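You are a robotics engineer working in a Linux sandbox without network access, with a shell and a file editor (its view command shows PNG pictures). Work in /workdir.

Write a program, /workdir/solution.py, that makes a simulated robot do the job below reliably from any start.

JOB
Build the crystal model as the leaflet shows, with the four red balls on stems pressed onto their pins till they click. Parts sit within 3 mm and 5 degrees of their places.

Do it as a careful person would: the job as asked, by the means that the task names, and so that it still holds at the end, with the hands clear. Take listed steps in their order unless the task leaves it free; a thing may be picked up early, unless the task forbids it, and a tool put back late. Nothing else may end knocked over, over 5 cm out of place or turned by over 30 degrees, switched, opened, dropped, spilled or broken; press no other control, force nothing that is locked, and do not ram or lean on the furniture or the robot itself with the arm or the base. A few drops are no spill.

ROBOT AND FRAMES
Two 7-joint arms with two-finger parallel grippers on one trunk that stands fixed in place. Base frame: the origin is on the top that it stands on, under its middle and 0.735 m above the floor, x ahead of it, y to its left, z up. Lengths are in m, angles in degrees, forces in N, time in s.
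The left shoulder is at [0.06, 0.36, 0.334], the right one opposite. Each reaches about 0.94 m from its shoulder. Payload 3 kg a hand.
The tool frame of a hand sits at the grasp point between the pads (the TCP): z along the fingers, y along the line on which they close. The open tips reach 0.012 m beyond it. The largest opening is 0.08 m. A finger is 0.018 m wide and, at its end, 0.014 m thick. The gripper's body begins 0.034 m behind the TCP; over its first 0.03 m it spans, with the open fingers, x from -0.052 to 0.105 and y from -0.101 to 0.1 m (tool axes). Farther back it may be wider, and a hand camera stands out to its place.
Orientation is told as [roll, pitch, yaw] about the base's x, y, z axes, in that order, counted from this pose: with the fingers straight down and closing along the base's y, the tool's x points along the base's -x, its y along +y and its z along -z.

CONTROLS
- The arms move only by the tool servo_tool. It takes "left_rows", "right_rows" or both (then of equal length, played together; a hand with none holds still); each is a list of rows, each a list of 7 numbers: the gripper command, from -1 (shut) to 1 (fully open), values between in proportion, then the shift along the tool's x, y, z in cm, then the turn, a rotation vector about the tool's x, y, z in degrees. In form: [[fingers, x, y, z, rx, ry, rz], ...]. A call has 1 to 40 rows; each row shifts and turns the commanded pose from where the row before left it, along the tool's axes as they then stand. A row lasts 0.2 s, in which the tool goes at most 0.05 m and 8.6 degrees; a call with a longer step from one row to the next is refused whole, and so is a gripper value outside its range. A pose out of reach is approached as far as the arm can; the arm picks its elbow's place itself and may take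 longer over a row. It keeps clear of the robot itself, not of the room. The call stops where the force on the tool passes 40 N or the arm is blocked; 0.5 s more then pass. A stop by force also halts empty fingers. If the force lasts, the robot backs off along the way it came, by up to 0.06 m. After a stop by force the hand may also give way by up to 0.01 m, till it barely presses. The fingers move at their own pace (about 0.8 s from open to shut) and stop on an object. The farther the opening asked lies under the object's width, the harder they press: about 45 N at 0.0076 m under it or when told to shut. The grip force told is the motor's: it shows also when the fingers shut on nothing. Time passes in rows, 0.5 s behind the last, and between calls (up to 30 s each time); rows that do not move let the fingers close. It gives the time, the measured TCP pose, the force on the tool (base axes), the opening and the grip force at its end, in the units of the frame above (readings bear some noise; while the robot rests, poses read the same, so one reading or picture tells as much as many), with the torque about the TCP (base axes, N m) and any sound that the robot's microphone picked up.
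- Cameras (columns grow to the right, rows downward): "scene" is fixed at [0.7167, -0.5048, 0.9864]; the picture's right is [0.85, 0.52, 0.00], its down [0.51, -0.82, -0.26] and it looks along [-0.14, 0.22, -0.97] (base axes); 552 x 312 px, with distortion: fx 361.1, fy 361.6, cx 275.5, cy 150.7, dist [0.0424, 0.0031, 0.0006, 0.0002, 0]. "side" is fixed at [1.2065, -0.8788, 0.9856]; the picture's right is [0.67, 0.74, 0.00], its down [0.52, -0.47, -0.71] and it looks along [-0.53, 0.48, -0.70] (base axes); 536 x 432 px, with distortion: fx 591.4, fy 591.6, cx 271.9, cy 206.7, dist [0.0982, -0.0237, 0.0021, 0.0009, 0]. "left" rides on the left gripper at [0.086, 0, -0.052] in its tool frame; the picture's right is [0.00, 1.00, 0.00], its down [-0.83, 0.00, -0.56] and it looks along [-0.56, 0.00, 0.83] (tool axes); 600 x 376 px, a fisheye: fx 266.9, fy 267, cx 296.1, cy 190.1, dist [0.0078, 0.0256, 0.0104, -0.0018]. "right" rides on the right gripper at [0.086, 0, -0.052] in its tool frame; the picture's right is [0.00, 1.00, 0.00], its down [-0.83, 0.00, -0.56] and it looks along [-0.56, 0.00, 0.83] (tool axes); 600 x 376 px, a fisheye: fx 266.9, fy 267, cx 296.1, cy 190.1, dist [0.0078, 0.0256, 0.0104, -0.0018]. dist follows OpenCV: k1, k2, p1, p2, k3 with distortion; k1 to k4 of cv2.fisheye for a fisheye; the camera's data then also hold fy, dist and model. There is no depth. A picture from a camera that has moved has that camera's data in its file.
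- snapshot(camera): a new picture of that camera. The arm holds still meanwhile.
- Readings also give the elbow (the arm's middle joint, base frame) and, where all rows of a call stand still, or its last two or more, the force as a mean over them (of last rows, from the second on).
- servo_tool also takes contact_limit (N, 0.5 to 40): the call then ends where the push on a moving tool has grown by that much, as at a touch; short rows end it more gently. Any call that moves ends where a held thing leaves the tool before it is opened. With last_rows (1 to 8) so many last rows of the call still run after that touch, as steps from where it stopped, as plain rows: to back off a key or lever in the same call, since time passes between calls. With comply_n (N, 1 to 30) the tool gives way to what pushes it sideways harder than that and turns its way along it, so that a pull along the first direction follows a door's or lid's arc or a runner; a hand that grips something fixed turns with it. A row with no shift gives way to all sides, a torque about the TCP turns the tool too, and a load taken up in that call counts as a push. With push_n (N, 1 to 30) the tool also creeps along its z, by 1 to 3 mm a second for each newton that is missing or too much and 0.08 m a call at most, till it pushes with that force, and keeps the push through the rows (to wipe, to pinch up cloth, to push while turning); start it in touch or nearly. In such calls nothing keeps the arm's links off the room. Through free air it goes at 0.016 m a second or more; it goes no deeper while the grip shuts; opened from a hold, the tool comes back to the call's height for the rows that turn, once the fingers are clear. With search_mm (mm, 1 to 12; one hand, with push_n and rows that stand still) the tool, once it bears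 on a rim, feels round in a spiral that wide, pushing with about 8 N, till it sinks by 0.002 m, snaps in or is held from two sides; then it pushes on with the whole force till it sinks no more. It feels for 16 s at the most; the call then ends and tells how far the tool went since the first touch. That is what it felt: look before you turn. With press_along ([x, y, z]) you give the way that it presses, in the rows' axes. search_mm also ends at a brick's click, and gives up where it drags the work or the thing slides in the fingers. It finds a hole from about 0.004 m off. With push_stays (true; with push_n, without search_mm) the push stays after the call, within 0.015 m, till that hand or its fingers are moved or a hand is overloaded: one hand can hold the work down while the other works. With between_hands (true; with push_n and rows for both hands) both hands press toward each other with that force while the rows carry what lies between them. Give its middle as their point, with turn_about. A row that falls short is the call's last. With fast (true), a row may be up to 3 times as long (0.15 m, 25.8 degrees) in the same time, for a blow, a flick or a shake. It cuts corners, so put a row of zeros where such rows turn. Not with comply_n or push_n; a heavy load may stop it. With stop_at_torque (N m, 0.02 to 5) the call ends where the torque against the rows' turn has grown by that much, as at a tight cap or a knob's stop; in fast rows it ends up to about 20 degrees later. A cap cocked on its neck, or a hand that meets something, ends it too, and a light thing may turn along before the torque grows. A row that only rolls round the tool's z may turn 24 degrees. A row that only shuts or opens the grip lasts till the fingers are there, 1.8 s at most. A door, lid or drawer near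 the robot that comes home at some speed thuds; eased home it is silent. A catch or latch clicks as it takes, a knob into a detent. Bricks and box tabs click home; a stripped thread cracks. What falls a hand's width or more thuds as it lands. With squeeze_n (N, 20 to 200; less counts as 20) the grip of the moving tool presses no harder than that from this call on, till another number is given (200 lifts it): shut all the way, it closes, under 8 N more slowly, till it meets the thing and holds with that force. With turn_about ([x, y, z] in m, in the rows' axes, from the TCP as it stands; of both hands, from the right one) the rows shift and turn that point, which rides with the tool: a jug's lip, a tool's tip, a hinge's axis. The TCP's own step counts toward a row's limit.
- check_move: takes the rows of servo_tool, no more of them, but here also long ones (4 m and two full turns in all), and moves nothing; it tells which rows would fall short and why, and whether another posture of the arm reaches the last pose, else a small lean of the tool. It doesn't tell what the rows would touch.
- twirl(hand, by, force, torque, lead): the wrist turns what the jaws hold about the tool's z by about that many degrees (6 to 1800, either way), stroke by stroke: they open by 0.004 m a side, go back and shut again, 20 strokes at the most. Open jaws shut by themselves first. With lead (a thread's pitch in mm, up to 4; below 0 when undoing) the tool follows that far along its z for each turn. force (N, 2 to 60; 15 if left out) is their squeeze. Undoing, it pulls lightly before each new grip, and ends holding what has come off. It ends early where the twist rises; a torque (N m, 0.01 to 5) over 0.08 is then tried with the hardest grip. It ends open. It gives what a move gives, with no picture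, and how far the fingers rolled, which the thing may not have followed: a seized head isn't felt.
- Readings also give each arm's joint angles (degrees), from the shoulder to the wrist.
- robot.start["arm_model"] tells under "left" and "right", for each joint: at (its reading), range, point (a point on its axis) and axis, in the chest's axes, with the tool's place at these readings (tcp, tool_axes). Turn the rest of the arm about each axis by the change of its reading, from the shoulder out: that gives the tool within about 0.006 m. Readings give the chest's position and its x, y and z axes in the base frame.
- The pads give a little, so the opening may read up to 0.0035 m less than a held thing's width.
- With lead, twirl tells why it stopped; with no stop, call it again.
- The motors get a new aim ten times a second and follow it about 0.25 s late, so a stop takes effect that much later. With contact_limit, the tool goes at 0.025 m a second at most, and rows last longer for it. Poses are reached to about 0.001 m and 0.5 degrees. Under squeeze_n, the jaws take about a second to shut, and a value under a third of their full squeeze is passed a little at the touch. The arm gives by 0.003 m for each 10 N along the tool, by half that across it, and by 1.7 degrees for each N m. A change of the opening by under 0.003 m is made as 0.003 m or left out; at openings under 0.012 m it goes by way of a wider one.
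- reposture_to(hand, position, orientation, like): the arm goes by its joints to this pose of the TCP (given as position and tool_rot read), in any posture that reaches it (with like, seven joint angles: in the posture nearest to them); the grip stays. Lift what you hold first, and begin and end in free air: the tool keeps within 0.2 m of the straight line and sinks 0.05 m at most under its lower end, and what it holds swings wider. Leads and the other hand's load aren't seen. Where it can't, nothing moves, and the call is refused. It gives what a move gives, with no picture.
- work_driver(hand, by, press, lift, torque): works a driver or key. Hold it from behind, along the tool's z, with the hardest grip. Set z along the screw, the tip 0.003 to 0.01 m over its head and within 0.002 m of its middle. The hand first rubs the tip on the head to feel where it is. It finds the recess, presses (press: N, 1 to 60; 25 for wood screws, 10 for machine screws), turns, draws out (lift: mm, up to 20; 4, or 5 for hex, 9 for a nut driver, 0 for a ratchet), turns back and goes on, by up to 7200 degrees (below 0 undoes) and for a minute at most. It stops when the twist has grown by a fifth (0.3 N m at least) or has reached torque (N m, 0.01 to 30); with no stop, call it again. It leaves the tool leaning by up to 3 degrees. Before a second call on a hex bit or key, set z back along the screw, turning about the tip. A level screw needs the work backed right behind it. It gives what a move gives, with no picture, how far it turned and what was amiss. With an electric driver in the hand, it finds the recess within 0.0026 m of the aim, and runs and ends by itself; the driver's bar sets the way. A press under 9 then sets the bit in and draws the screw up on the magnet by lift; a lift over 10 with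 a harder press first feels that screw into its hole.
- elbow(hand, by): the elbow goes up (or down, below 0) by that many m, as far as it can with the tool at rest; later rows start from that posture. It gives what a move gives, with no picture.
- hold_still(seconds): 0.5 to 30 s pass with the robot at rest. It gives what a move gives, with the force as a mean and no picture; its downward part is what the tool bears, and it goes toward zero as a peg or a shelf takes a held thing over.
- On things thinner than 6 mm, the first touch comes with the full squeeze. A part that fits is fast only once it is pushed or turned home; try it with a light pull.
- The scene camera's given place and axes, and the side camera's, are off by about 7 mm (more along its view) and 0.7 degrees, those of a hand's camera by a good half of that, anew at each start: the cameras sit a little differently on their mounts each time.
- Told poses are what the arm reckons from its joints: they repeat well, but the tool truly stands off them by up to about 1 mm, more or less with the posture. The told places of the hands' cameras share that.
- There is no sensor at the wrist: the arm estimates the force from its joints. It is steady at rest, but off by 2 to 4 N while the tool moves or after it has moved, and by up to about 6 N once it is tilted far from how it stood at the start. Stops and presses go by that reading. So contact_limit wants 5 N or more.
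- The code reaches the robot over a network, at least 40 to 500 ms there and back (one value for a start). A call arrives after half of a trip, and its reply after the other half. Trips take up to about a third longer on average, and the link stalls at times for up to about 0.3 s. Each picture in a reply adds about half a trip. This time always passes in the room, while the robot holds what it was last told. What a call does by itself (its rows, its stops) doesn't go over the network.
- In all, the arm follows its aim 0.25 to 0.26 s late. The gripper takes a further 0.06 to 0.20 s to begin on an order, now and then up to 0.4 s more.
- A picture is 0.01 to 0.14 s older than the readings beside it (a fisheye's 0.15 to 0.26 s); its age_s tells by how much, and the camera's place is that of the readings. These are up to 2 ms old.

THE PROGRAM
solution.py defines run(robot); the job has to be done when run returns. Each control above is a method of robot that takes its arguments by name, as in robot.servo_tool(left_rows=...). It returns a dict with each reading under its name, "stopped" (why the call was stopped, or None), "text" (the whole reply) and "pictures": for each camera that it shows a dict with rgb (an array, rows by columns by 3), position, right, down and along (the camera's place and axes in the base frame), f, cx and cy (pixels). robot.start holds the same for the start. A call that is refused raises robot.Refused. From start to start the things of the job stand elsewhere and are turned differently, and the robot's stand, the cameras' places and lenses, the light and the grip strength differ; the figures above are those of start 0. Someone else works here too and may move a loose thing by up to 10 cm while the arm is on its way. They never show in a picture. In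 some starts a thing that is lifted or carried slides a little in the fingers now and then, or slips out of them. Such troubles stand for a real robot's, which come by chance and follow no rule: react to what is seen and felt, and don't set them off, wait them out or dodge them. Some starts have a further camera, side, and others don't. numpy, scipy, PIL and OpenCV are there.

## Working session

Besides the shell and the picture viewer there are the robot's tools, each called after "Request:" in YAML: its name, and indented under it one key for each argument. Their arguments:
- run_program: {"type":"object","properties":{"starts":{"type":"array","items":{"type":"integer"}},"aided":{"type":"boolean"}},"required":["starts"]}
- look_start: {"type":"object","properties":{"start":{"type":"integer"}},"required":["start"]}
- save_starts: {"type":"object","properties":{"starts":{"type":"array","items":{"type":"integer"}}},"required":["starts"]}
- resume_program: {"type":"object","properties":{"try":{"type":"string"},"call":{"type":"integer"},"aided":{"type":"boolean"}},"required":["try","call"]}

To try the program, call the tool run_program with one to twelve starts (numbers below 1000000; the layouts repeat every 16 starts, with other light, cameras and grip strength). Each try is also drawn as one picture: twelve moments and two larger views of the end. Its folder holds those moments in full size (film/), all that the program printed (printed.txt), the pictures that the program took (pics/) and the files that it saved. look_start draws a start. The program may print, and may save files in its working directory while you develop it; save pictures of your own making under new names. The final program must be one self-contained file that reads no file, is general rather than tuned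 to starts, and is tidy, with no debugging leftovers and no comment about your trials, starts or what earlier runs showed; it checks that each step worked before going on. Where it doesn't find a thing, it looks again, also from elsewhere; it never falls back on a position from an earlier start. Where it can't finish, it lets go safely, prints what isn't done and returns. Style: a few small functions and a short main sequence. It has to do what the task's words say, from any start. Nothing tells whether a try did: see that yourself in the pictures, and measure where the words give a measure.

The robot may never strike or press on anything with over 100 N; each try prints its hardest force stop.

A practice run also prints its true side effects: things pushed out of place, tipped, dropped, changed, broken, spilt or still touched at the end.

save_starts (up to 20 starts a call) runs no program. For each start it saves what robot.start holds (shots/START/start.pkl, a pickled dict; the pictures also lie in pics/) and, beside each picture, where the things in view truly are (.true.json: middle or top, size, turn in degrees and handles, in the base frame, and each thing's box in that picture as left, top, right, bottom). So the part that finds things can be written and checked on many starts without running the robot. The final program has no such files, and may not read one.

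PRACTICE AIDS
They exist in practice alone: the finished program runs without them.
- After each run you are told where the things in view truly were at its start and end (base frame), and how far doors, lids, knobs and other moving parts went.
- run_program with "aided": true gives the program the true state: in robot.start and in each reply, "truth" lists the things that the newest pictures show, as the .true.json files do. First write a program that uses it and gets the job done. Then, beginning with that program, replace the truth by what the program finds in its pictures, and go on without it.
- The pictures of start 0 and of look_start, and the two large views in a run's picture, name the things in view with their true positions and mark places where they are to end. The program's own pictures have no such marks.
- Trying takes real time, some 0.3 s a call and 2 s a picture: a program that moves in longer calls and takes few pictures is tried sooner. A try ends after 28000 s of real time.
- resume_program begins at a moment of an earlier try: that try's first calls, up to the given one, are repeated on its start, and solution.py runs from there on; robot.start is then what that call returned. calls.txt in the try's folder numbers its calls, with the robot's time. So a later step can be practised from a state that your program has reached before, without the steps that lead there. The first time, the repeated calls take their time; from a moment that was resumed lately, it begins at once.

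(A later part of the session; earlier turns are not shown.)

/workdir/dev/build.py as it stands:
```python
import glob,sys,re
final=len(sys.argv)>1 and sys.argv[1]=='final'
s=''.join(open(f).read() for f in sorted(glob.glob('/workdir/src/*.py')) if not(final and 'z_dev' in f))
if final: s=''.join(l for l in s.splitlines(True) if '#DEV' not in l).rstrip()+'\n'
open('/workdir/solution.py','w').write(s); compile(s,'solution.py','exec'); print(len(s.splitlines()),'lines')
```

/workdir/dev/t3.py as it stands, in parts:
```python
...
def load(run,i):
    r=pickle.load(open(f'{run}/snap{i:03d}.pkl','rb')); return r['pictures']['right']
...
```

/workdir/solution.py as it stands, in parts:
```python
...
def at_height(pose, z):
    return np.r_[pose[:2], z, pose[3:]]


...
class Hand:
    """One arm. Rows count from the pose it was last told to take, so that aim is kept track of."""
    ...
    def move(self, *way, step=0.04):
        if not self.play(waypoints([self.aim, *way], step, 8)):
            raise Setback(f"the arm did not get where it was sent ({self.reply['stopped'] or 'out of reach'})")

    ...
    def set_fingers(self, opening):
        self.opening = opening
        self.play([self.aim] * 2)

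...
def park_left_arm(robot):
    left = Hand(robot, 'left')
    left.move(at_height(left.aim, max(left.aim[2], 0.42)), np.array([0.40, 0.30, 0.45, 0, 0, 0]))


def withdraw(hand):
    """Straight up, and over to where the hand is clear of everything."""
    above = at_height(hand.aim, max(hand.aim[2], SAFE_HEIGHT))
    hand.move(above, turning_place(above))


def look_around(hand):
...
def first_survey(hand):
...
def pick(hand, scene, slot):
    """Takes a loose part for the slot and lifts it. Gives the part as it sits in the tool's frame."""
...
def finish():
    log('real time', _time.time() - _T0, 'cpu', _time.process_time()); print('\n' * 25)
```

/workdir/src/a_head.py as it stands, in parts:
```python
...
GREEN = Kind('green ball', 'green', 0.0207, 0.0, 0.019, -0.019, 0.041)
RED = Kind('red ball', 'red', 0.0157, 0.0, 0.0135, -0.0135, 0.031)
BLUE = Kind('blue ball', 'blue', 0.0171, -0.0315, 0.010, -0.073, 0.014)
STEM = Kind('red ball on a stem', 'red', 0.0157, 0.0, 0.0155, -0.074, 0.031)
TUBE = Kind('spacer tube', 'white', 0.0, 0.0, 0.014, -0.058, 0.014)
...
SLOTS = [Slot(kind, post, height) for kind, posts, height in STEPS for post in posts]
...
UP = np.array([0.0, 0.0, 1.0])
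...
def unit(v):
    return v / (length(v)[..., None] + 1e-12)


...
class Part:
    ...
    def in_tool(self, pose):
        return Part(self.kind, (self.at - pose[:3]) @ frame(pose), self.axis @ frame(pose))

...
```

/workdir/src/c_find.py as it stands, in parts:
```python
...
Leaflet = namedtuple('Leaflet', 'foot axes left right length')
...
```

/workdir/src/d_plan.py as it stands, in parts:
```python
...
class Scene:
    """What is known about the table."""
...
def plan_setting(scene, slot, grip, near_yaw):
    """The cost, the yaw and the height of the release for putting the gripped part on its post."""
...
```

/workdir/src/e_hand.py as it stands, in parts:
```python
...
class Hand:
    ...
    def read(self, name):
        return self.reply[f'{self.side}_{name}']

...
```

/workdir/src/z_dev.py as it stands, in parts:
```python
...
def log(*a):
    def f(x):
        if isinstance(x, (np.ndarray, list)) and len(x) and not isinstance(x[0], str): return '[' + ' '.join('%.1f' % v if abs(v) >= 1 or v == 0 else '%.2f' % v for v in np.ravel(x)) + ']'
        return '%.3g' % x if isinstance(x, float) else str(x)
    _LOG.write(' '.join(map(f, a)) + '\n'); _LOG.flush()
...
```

View /workdir/tmp/m.png

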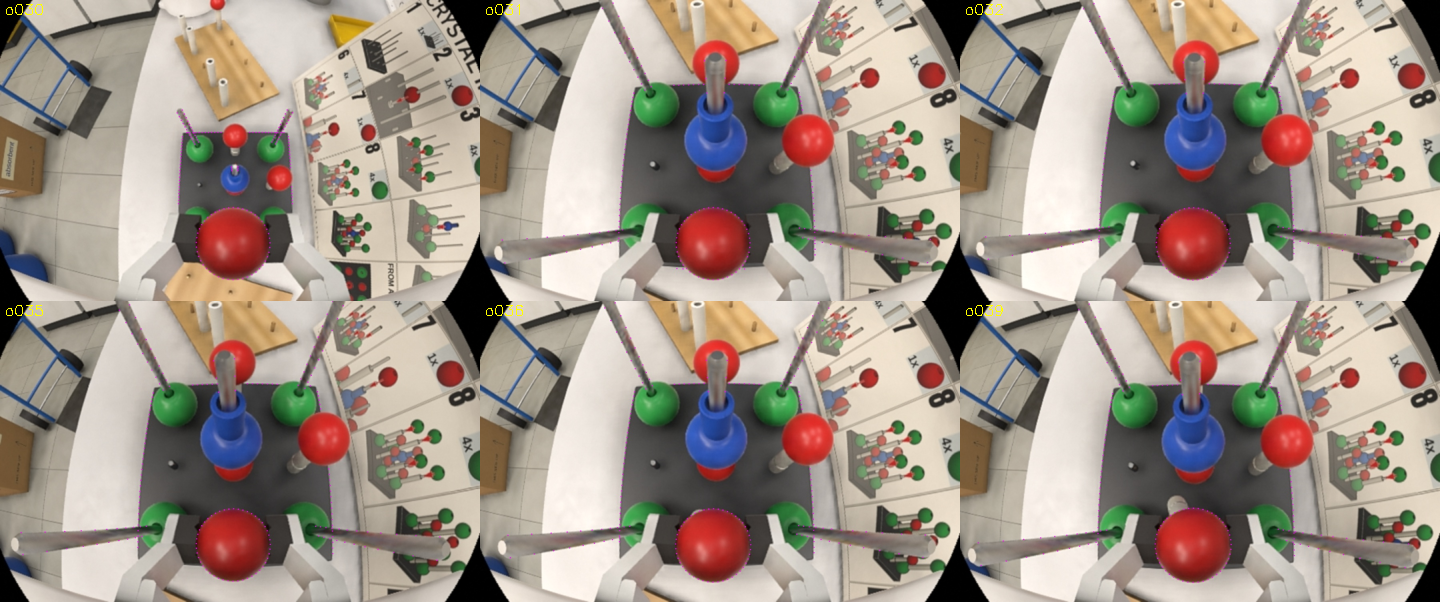

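```bash
cd /workdir; cat > dev/t5.py <<'E'
exec(open('/workdir/dev/lib.py').read())
K={k.name:k for k in(GREEN,RED,BLUE,STEM,TUBE)}
def scene_of(run):
    P,L,pp=pickle.load(open(f'/workdir/runs/{run}/scene.pkl','rb')); return Scene(P,Leaflet(*L),[Part(K[n],a,UP) for n,a in pp])
if __name__=='__main__':
  sc=scene_of('011_start22'); sc.built=SLOTS[:6]; sc.loose=[p for p in sc.loose if p.kind is TUBE or p.at[0]>0.8]
  eye=np.array([0.086,0,-0.052])
  for t in (20,30,35,39,42,45,50,55,60,70,75,80):
    row=f'{t}: '
    for r in (0,10,15,20,30):
        g=Part(STEM,np.zeros(3),UP).in_tool(np.array([0,0,0,0,t,r]))
        d=np.degrees(np.arccos(unit(eye-g.at)@g.axis)); out=[]
        for k in range(6,10):
            sc.built=SLOTS[:k]; c,y,_=plan_setting(sc,SLOTS[k],g,60); out.append('%.0f@%.0f'%(c,y) if np.isfinite(c) else '-')
        row+=f' | r{r} d{d:.0f} '+' '.join(out)
    print(row)
E
python3 dev/t5.py
```

```text
20:  | r0 d39 - - - - | r10 d40 - - - - | r15 d40 - - - - | r20 d41 - - - - | r30 d44 - - - -
30:  | r0 d29 - - - - | r10 d30 - - - - | r15 d31 - - - - | r20 d32 - - - - | r30 d35 - - - -
35:  | r0 d24 - - - - | r10 d25 - - - - | r15 d26 - - - - | r20 d27 - - - - | r30 d31 - - - -
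39:  | r0 d20 - - - - | r10 d21 - - - - | r15 d22 - - - - | r20 d24 - - - - | r30 d28 - - - -
42:  | r0 d17 7@90 - 7@0 8@-90 | r10 d18 - - - - | r15 d19 - - - - | r20 d21 - - 7@15 9@-75 | r30 d25 - - - -
45:  | r0 d14 - - 4@0 5@-90 | r10 d15 - - - - | r15 d17 - - - - | r20 d18 - - 5@15 6@-75 | r30 d23 - - - -
50:  | r0 d9 - - 3@0 4@-90 | r10 d11 - - - - | r15 d12 - - 4@15 5@-75 | r20 d15 - - 5@15 6@-75 | r30 d19 - - 3@30 4@-60
55:  | r0 d4 - - 3@0 4@-90 | r10 d7 - - 3@15 4@-75 | r15 d9 - - 3@15 5@-75 | r20 d12 - - 5@15 6@-75 | r30 d17 - - 2@30 3@-60
60:  | r0 d1 - - 3@0 4@-90 | r10 d5 - - 2@15 4@-75 | r15 d8 - - 3@15 4@-75 | r20 d10 - - 5@30 6@-60 | r30 d15 - - 2@30 3@-60
70:  | r0 d11 - - 6@-15 3@-90 | r10 d12 - - 5@0 4@-75 | r15 d13 - - 7@0 3@-75 | r20 d14 - - - 5@-75 | r30 d17 - - 8@15 3@-60
75:  | r0 d16 - - 9@-15 3@-90 | r10 d17 - - - 4@-75 | r15 d17 - - - 3@-75 | r20 d18 - - - 5@-75 | r30 d20 - - - 3@-60
80:  | r0 d21 - - - 3@-90 | r10 d21 - - - 4@-75 | r15 d22 - - - 2@-75 | r20 d22 - - - 4@-75 | r30 d23 - - - 2@-60
```

```bash
cd /workdir; ls runs/011_start31/pics | grep scene.png | head -4; grep -n -B6 -A4 -E '^(8[0-9]|9[0-9]) .*xxx' runs/011_start31/calls.txt; sed -n '76,92p' runs/011_start31/calls.txt | tr '\n' ';'; echo; sed -n '119,128p' runs/011_start22/calls.txt | tr '\n' ';'; python3 - <<'E'
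import cv2,glob,numpy as np
a=sorted(glob.glob('/workdir/runs/011_start31/pics/*scene.png')); b=sorted(glob.glob('/workdir/runs/011_start22/pics/*scene.png'))
ims=[cv2.resize(cv2.imread(f),(828,468),interpolation=cv2.INTER_CUBIC) for f in (a[0],a[1],b[0],b[1])]
cv2.imwrite('/workdir/tmp/m.png',np.vstack([np.hstack(ims[:2]),np.hstack(ims[2:])]))
E
```

```text
000_scene.png
083_scene.png
441_scene.png
482_scene.png
76 136.0 s servo_tool;77 136.1 s snapshot;78 138.1 s servo_tool;79 138.2 s snapshot;80 140.5 s servo_tool;81 140.6 s snapshot;82 142.6 s servo_tool;83 142.7 s snapshot;84 146.2 s servo_tool;85 146.3 s snapshot;86 148.6 s servo_tool;87 148.7 s snapshot;88 150.7 s servo_tool;89 150.8 s snapshot;90 166.1 s servo_tool;91 171.5 s reposture_to;92 171.6 s check_move;
119 215.2 s servo_tool;120 215.4 s snapshot;121 217.6 s servo_tool;122 217.7 s snapshot;123 232.8 s servo_tool;124 234.6 s reposture_to;125 234.7 s check_move;126 236.8 s servo_tool;127 236.9 s snapshot;128 238.3 s servo_tool;
```

View /workdir/tmp/m.png

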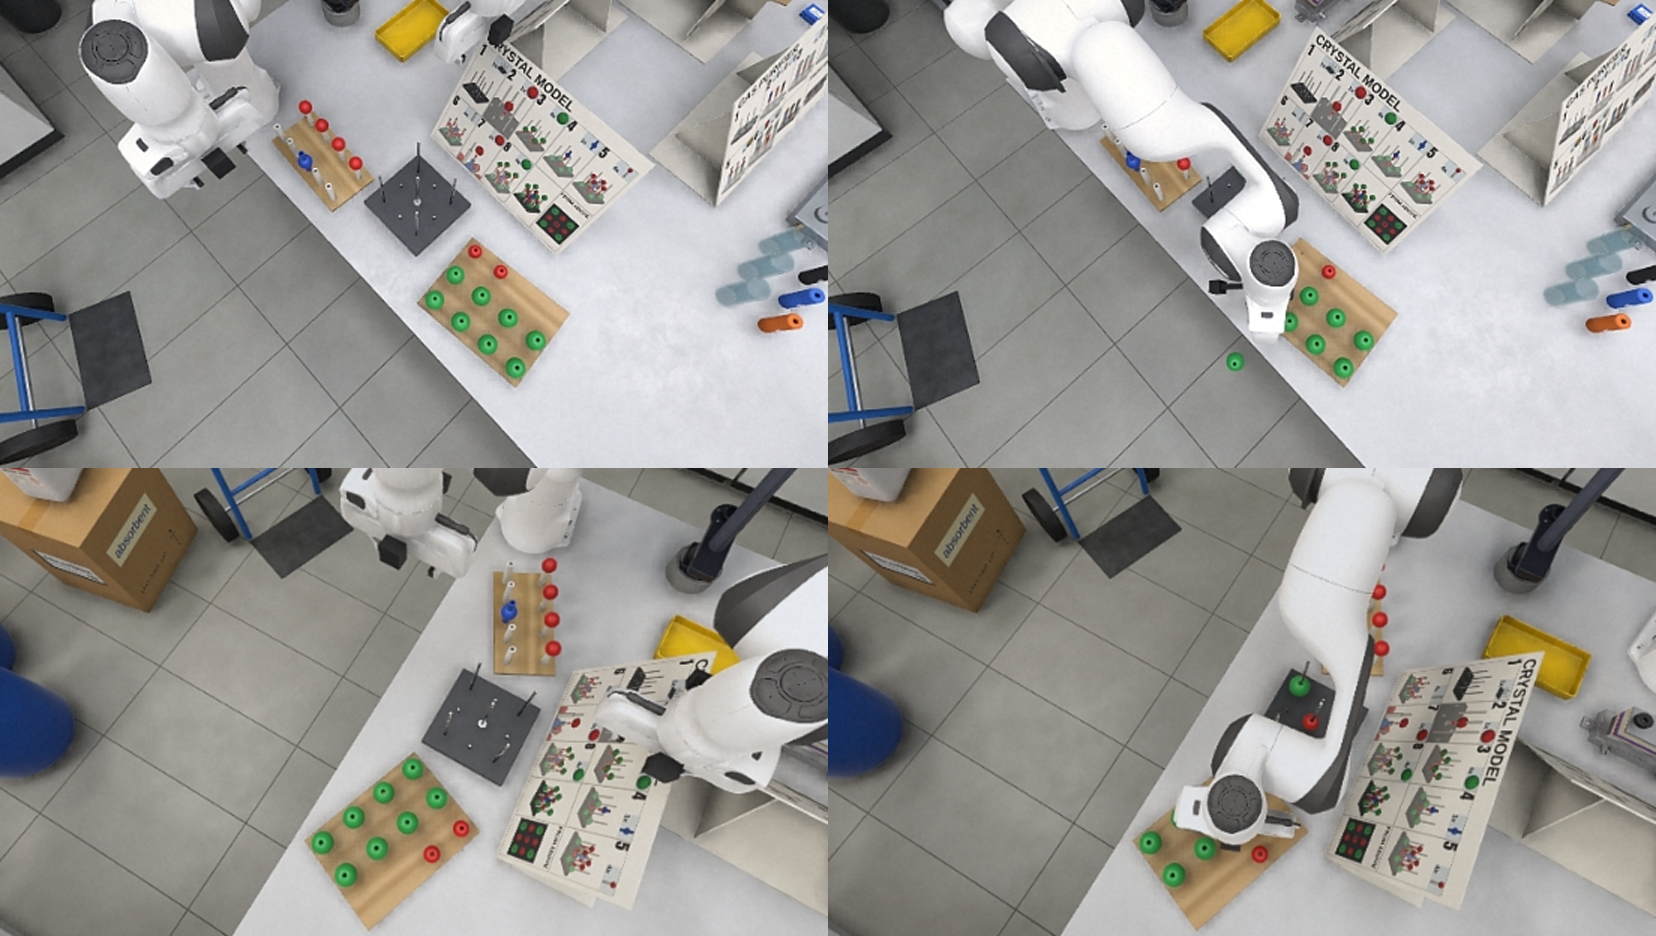

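```bash
cd /workdir; for d in runs/011_start*; do sed -n '/== 17/,$p' $d/log.txt | grep -E 'plan g|hover \[' | sed -E 's/ *plan green ball //; s/cost [0-9.]+ room [0-9.]+//; s/ *hover .* q//' | awk '/short/{p=$0;next}{print p,$0}' | sed "s/^/${d##*start} /"; done | cut -c1-130; grep -h blocked runs/011_start30/printed.txt runs/011_start30/log.txt | cut -c60-200; sed -n '/== 4/,/== 5/p' runs/011_start22/log.txt | grep plan | cut -c1-60
python3 - <<'E'
import glob,re,numpy as np
rows=[]
for d in sorted(glob.glob('/workdir/runs/01[01]_start*')):
    cur=None
    for l in open(d+'/log.txt'):
        f=[float(x) for x in re.findall(r'-?\d+\.?\d*(?:e-?\d+)?',l)]; t=l.split()[0]
        if t=='==': kind=l.split()[2]+('S' if 'stem' in l else ''); cur=None
        if t=='shut': cur=dict(shut=f[:3],d=d[-7:])
        if t=='grip' and cur: cur['grip']=f[:3]
        if t=='down' and cur:
            rows.append((kind,cur['d'],*np.subtract(cur['grip'],cur['shut']),f[0]>f[1]+4)); cur=None
for k in sorted(set(r[0] for r in rows)):
    a=np.array([r[2:] for r in rows if r[0]==k],float); print(k,len(a),'mean',a.mean(0).round(2),'sd',a.std(0).round(2)[:3],'fails',a[a[:,3]>0,:3].round(1).tolist())
E
```

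```text
16 [904.7 -311.0 27.0] [153.3 20.0 0.0] short 0  [6.5 3.4 44.9 4.3]  [0.60 69.8 8.5 48.5 -24.7 46.6 -136.4]
16 [902.1 -239.1 27.0] [173.2 20.0 0.0] short 0  [7.7 23.7 36.2 4.3]  [7.5 68.8 2.5 50.9 -11.4 41.3 -157.6]
17 [901.1 -295.5 27.0] [154.4 20.0 0.0] short 0  [9.1 8.5 41.5 4.3]  [4.4 68.5 2.7 50.5 -17.9 45.0 -138.3]
17 [902.8 -367.5 27.0] [149.5 20.0 0.0] short 0  [9.8 27.1 51.2 4.3]  [0.50 68.0 0.70 51.5 -15.8 44.2 -139.0]
18 [931.5 -264.9 27.0] [171.2 42.0 0.0] short 3.01  [13.5 3.6 6.7 4.6]  [1.9 69.7 5.2 56.9 -46.7 16.8 -128.5]
18 [930.9 -336.8 27.0] [181.5 30.0 0.0] short 0  [8.9 19.0 40.2 3.6]  [0.40 70.0 2.0 53.4 -3.2 26.5 -178.6]
19 [915.0 -205.1 27.0] [175.3 30.0 0.0] short 6.01  [13.6 3.8 6.6 7.1]  [5.6 68.4 8.8 55.4 -28.9 29.5 -146.7]
19 [917.8 -277.0 27.0] [155.5 30.0 0.0] short 0  [7.9 21.5 7.1 3.6]  [6.5 69.7 1.0 51.6 -28.0 35.6 -129.4]
20 [923.5 -265.9 27.0] [156.2 30.0 0.0] short 6.01  [6.0 8.1 5.5 7.1]  [6.3 70.4 3.3 49.6 -30.6 37.2 -128.7]
20 [919.9 -338.0 27.0] [151.5 30.0 0.0] short 0  [9.4 20.9 26.4 3.6]  [1.3 68.9 3.0 52.7 -30.9 35.6 -128.1]
21 [936.1 -313.3 27.0] [153.1 39.0 0.0] short 3.01  [5.0 6.6 4.8 4.7]  [4.2 71.8 0.30 49.7 -41.2 30.4 -117.8]
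21 [928.2 -385.0 27.0] [163.4 30.0 0.0] short 0  [8.9 16.7 22.7 3.6]  [-5.1 70.3 7.2 52.1 -26.0 30.6 -148.5]
23 [936.6 -301.8 27.0] [183.8 35.0 0.0] short 6.01  [14.3 3.8 36.1 6.5]  [1.1 69.2 4.1 57.4 -7.9 18.3 -175.8]
23 [938.8 -229.8 27.0] [188.4 35.0 0.0] short 6.01  [4.7 15.4 11.2 6.5]  [5.1 72.9 5.9 50.1 -9.7 22.3 -175.5]
30 [923.0 -222.2 27.0] [174.1 30.0 0.0] short 6.01  [9.0 9.7 6.1 7.1]  [5.3 70.3 8.1 51.6 -26.9 31.1 -148.2]
30 [946.9 -290.3 27.0] [184.5 42.0 0.0] short 3.01  [6.6 5.6 13.3 4.6]  [-8.9 76.4 22.8 50.5 -44.2 16.1 -157.7]
30 [947.4 -290.2 27.0] [184.5 42.0 0.0] short 3.01  [6.1 5.7 12.6 4.6]  [-6.6 75.4 18.1 51.3 -36.9 14.8 -160.3]
30 [947.0 -290.1 27.0] [184.5 42.0 0.0] short 3.01  [6.5 5.7 13.2 4.6]  [5.1 73.0 -1.1 53.9 0.30 11.1 -179.4]
31 [957.4 -346.3 27.0] [180.9 42.0 0.0] short 9.02  [5.1 8.0 6.4 6.9]  [-12.7 77.2 24.1 49.1 -45.8 16.9 -157.3]
31 [957.4 -346.4 27.0] [180.9 42.0 0.0] short 9.02  [5.0 8.0 6.3 6.9]  [-1.1 73.5 2.8 52.6 -6.6 12.0 -176.1]
1 28.0] [0.01 0.70 -0.10] stopped in row 5 (right hand): the arm was blocked; the comm None [2.2 1.4 1.9] [-7.4 83.1 22.8 43.0 -43.3 15.6 -15
84 19.0] [-0.60 0.60 -0.50] stopped in row 8 (right hand): the arm was blocked (forearm  None [2.4 -0.90 2.1] [-5.0 84.6 18.9 40.6 -35.5 15.1
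  plan green ball [792.1 -273.4 27.0] [21.7 0.0 0.0] short 0
  plan green ball [729.8 -290.8 27.0] [50.9 0.0 0.0] short 0
blue 14 mean [0.64 0.47 0.37 0.  ] sd [0.65 0.61 0.36] fails []
green 100 mean [ 0.56  0.57 -0.38  0.03] sd [0.66 0.58 0.44] fails [[0.4, 0.0, -0.9], [1.3, 0.1, -1.2], [0.4, 0.6, -0.6]]
red 26 mean [ 1.01  0.41 -0.61  0.15] sd [0.52 0.53 0.41] fails [[1.0, 0.6, -1.2], [0.9, 0.8, -0.2], [1.8, 0.7, -0.3], [0.0, -0.7, 0.1]]
redS 55 mean [ 0.8   0.53 -0.67  0.02] sd [0.5  0.54 0.43] fails [[0.2, 1.4, -0.9]]
spacer 48 mean [-0.89  0.53  0.8   0.04] sd [0.64 0.6  0.62] fails [[-1.2, 0.6, 1.1], [1.3, 1.0, 3.2]]
```

```bash
cd /workdir; cp -r src old/src1; cat > dev/drop_test.py <<'E'


def run(robot):
    hand = Hand(robot, 'right')
    park_left_arm(robot)
    scene = first_survey(hand)
    import pickle; pickle.dump((scene.plate, tuple(scene.leaflet), [(p.kind.name, p.at) for p in scene.loose]), open('scene.pkl', 'wb'))
    rnd = np.random.default_rng(int(robot.start['pictures']['right']['rgb'].sum()))
    for k in (0, 1, 1, 5, 6, 10, 10):
        slot = SLOTS[k]
        try:
            grip = pick(hand, scene, slot)
            a = rnd.uniform(0.3, 2.8)
            hand.move(hand.aim + np.r_[0.005 * np.cos(a), 0.005 * np.sin(a), -0.035 if k < 2 else -0.02, 0, rnd.uniform(0, 8), 0])
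            hand.set_fingers(0.06)
            hand.move(at_height(hand.aim, 0.21))
        except Setback as e:
            print(e); hand.set_fingers(0.06); withdraw(hand)
    log('SURVEY')
    look_around(hand)
    hand.move(np.array([0.40, -0.45, 0.40, 0, 0, 0]))
    robot.snapshot(camera='scene'); finish()
E
python3 dev/build.py; cat dev/drop_test.py >> solution.py
```

```text
971 lines
```

Request:
run_program:
  starts: [40,41,42,43]

```text
start 40: the program ran to its end; ended at 258 s after 139 calls; force stops 0; side effects: none; picture: runs/012_start40/film.png
truly, at the start (base frame, m): strontium ball middle [0.722, -0.36, 0.027], turned 11.0 degrees; spacer tube middle [0.219, -0.245, 0.044], turned 6.0 degrees; strontium ball middle [0.708, -0.29, 0.027], turned 11.0 degrees; strontium ball middle [0.792, -0.346, 0.027], turned 11.0 degrees; spacer tube middle [0.268, -0.241, 0.044], turned 6.0 degrees; strontium ball middle [0.778, -0.276, 0.027], turned 11.0 degrees; strontium ball middle [0.863, -0.332, 0.027], turned 11.0 degrees; spacer tube middle [0.365, -0.231, 0.044], turned 6.0 degrees; strontium ball middle [0.849, -0.262, 0.027], turned 11.0 degrees; strontium ball middle [0.934, -0.318, 0.027], turned 11.0 degrees; spacer tube middle [0.414, -0.227, 0.044], turned 6.0 degrees; strontium ball middle [0.919, -0.247, 0.027], turned 11.0 degrees; oxygen ball middle [0.694, -0.219, 0.022], turned 11.0 degrees; oxygen ball middle [0.764, -0.205, 0.022], turned 11.0 degrees; titanium ball middle [0.316, -0.236, 0.049], turned 6.0 degrees; oxygen stem middle [0.214, -0.166, 0.053], turned 96.0 degrees
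truly, at the end (base frame, m): strontium ball middle [0.767, -0.315, 0.029], turned -119.0 degrees; spacer tube middle [0.219, -0.245, 0.044], turned 6.0 degrees; strontium ball middle [0.7, -0.274, 0.029], turned 19.0 degrees; strontium ball middle [0.793, -0.347, 0.027], turned 6.0 degrees; spacer tube middle [0.268, -0.241, 0.044], turned 6.0 degrees; strontium ball middle [0.778, -0.275, 0.027], turned 12.0 degrees; strontium ball middle [0.863, -0.332, 0.027], turned 11.0 degrees; spacer tube middle [0.365, -0.231, 0.044], turned 4.0 degrees; strontium ball middle [0.849, -0.261, 0.027], turned 11.0 degrees; strontium ball middle [0.933, -0.318, 0.027], turned 11.0 degrees; spacer tube middle [0.427, -0.209, 0.022], turned -83.0 degrees; strontium ball middle [0.919, -0.247, 0.027], turned 11.0 degrees; oxygen ball middle [0.715, -0.208, 0.024], turned -59.0 degrees; oxygen ball middle [0.764, -0.205, 0.022], turned 11.0 degrees; titanium ball middle [0.26, -0.196, 0.026], turned 73.0 degrees; oxygen stem middle [0.214, -0.165, 0.053], turned 96.0 degrees

start 41: the program ran to its end; ended at 244 s after 137 calls; force stops 0; side effects: none; picture: runs/012_start41/film.png
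truly, at the start (base frame, m): strontium ball middle [0.722, -0.396, 0.027], turned 4.0 degrees; spacer tube middle [0.176, -0.263, 0.044], turned -24.0 degrees; strontium ball middle [0.717, -0.324, 0.027], turned 4.0 degrees; strontium ball middle [0.793, -0.391, 0.027], turned 4.0 degrees; spacer tube middle [0.221, -0.283, 0.044], turned -24.0 degrees; strontium ball middle [0.789, -0.32, 0.027], turned 4.0 degrees; strontium ball middle [0.865, -0.387, 0.027], turned 4.0 degrees; spacer tube middle [0.31, -0.322, 0.044], turned -24.0 degrees; strontium ball middle [0.86, -0.315, 0.027], turned 4.0 degrees; strontium ball middle [0.937, -0.382, 0.027], turned 4.0 degrees; spacer tube middle [0.355, -0.342, 0.044], turned -24.0 degrees; strontium ball middle [0.932, -0.31, 0.027], turned 4.0 degrees; oxygen ball middle [0.712, -0.253, 0.022], turned 4.0 degrees; oxygen ball middle [0.784, -0.248, 0.022], turned 4.0 degrees; titanium ball middle [0.266, -0.302, 0.049], turned -24.0 degrees; oxygen stem middle [0.211, -0.191, 0.053], turned 66.0 degrees
truly, at the end (base frame, m): strontium ball middle [0.767, -0.353, 0.027], turned -97.0 degrees; spacer tube middle [0.176, -0.263, 0.044], turned -24.0 degrees; strontium ball middle [0.701, -0.316, 0.029], turned 14.0 degrees; strontium ball middle [0.793, -0.391, 0.027], turned 4.0 degrees; spacer tube middle [0.221, -0.283, 0.044], turned -24.0 degrees; strontium ball middle [0.789, -0.319, 0.027], turned 3.0 degrees; strontium ball middle [0.865, -0.387, 0.027], turned 4.0 degrees; spacer tube middle [0.272, -0.291, 0.015], turned -144.0 degrees; strontium ball middle [0.86, -0.315, 0.027], turned 4.0 degrees; strontium ball middle [0.937, -0.382, 0.027], turned 4.0 degrees; spacer tube middle [0.324, -0.306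, 0.015], turned 41.0 degrees; strontium ball middle [0.932, -0.31, 0.027], turned 4.0 degrees; oxygen ball middle [0.712, -0.253, 0.022], turned 4.0 degrees; oxygen ball middle [0.795, -0.145, 0.014], turned -23.0 degrees; titanium ball middle [0.243, -0.239, 0.026], turned 30.0 degrees; oxygen stem middle [0.211, -0.191, 0.053], turned 66.0 degrees

start 42: the program ran to its end; ended at 248 s after 137 calls; force stops 0; side effects: none; picture: runs/012_start42/film.png
truly, at the start (base frame, m): strontium ball middle [0.7, -0.373, 0.027], turned 2.0 degrees; spacer tube middle [0.17, -0.274, 0.044], turned -25.0 degrees; strontium ball middle [0.698, -0.301, 0.027], turned 2.0 degrees; strontium ball middle [0.772, -0.37, 0.027], turned 2.0 degrees; spacer tube middle [0.214, -0.295, 0.044], turned -25.0 degrees; strontium ball middle [0.77, -0.298, 0.027], turned 2.0 degrees; strontium ball middle [0.844, -0.367, 0.027], turned 2.0 degrees; spacer tube middle [0.303, -0.336, 0.044], turned -25.0 degrees; strontium ball middle [0.842, -0.295, 0.027], turned 2.0 degrees; strontium ball middle [0.916, -0.365, 0.027], turned 2.0 degrees; spacer tube middle [0.347, -0.357, 0.044], turned -25.0 degrees; strontium ball middle [0.914, -0.293, 0.027], turned 2.0 degrees; oxygen ball middle [0.695, -0.229, 0.022], turned 2.0 degrees; oxygen ball middle [0.767, -0.226, 0.022], turned 2.0 degrees; titanium ball middle [0.258, -0.316, 0.049], turned -25.0 degrees; oxygen stem middle [0.206, -0.203, 0.053], turned 65.0 degrees
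truly, at the end (base frame, m): strontium ball middle [0.7, -0.373, 0.027], turned 2.0 degrees; spacer tube middle [0.17, -0.274, 0.044], turned -25.0 degrees; strontium ball middle [0.71, -0.261, 0.028], turned -8.0 degrees; strontium ball middle [0.798, -0.34, 0.029], turned -81.0 degrees; spacer tube middle [0.214, -0.295, 0.044], turned -25.0 degrees; strontium ball middle [0.77, -0.298, 0.027], turned 2.0 degrees; strontium ball middle [0.845, -0.367, 0.027], turned 2.0 degrees; spacer tube middle [0.281, -0.302, 0.015], turned 32.0 degrees; strontium ball middle [0.842, -0.295, 0.027], turned 2.0 degrees; strontium ball middle [0.916, -0.365, 0.027], turned 2.0 degrees; spacer tube middle [0.342, -0.311, 0.015], turned 7.0 degrees; strontium ball middle [0.914, -0.293, 0.027], turned 2.0 degrees; oxygen ball middle [0.695, -0.228, 0.022], turned 2.0 degrees; oxygen ball middle [0.809, -0.142, 0.014], turned 88.0 degrees; titanium ball middle [0.223, -0.254, 0.026], turned 49.0 degrees; oxygen stem middle [0.206, -0.203, 0.053], turned 65.0 degrees

start 43: the program ran to its end; ended at 222 s after 138 calls; force stops 0; side effects: none; picture: runs/012_start43/film.png
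truly, at the start (base frame, m): strontium ball middle [0.72, -0.326, 0.027], turned 8.0 degrees; spacer tube middle [0.199, -0.3, 0.044], turned 23.0 degrees; strontium ball middle [0.709, -0.255, 0.027], turned 8.0 degrees; strontium ball middle [0.791, -0.316, 0.027], turned 8.0 degrees; spacer tube middle [0.244, -0.281, 0.044], turned 23.0 degrees; strontium ball middle [0.781, -0.245, 0.027], turned 8.0 degrees; strontium ball middle [0.862, -0.306, 0.027], turned 8.0 degrees; spacer tube middle [0.334, -0.243, 0.044], turned 23.0 degrees; strontium ball middle [0.852, -0.234, 0.027], turned 8.0 degrees; strontium ball middle [0.933, -0.295, 0.027], turned 8.0 degrees; spacer tube middle [0.38, -0.224, 0.044], turned 23.0 degrees; strontium ball middle [0.923, -0.224, 0.027], turned 8.0 degrees; oxygen ball middle [0.699, -0.183, 0.022], turned 8.0 degrees; oxygen ball middle [0.77, -0.173, 0.022], turned 8.0 degrees; titanium ball middle [0.289, -0.262, 0.049], turned 23.0 degrees; oxygen stem middle [0.171, -0.225, 0.053], turned 113.0 degrees
truly, at the end (base frame, m): strontium ball middle [0.704, -0.319, 0.029], turned 15.0 degrees; spacer tube middle [0.199, -0.3, 0.044], turned 23.0 degrees; strontium ball middle [0.733, -0.188, 0.027], turned -41.0 degrees; strontium ball middle [0.791, -0.316, 0.027], turned 8.0 degrees; spacer tube middle [0.244, -0.282, 0.044], turned 23.0 degrees; strontium ball middle [0.781, -0.245, 0.027], turned 8.0 degrees; strontium ball middle [0.862, -0.306, 0.027], turned 8.0 degrees; spacer tube middle [0.319, -0.197, 0.015], turned 19.0 degrees; strontium ball middle [0.852, -0.234, 0.027], turned 8.0 degrees; strontium ball middle [0.934, -0.295, 0.027], turned 8.0 degrees; spacer tube middle [0.368, -0.227, 0.044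], turned 24.0 degrees; strontium ball middle [0.923, -0.224, 0.027], turned 8.0 degrees; oxygen ball middle [0.656, -0.18, 0.016], turned -179.0 degrees; oxygen ball middle [0.771, -0.173, 0.022], turned 8.0 degrees; titanium ball middle [0.22, -0.24, 0.026], turned 165.0 degrees; oxygen stem middle [0.171, -0.225, 0.053], turned 113.0 degrees
```

```bash
cd /workdir; python3 - <<'E'
import cv2,glob,numpy as np
rows=[]
for s in (40,41,42,43):
    a=sorted(glob.glob(f'/workdir/runs/012_start{s}/pics/*right.png'))[-10:]
    rows.append(np.hstack([cv2.imread(a[0]),cv2.imread(a[4]),cv2.imread(a[6])]))
cv2.imwrite('/workdir/tmp/m.png',cv2.resize(np.vstack(rows),None,fx=0.85,fy=0.85,interpolation=cv2.INTER_AREA))
E
```

```text
(no output)
```

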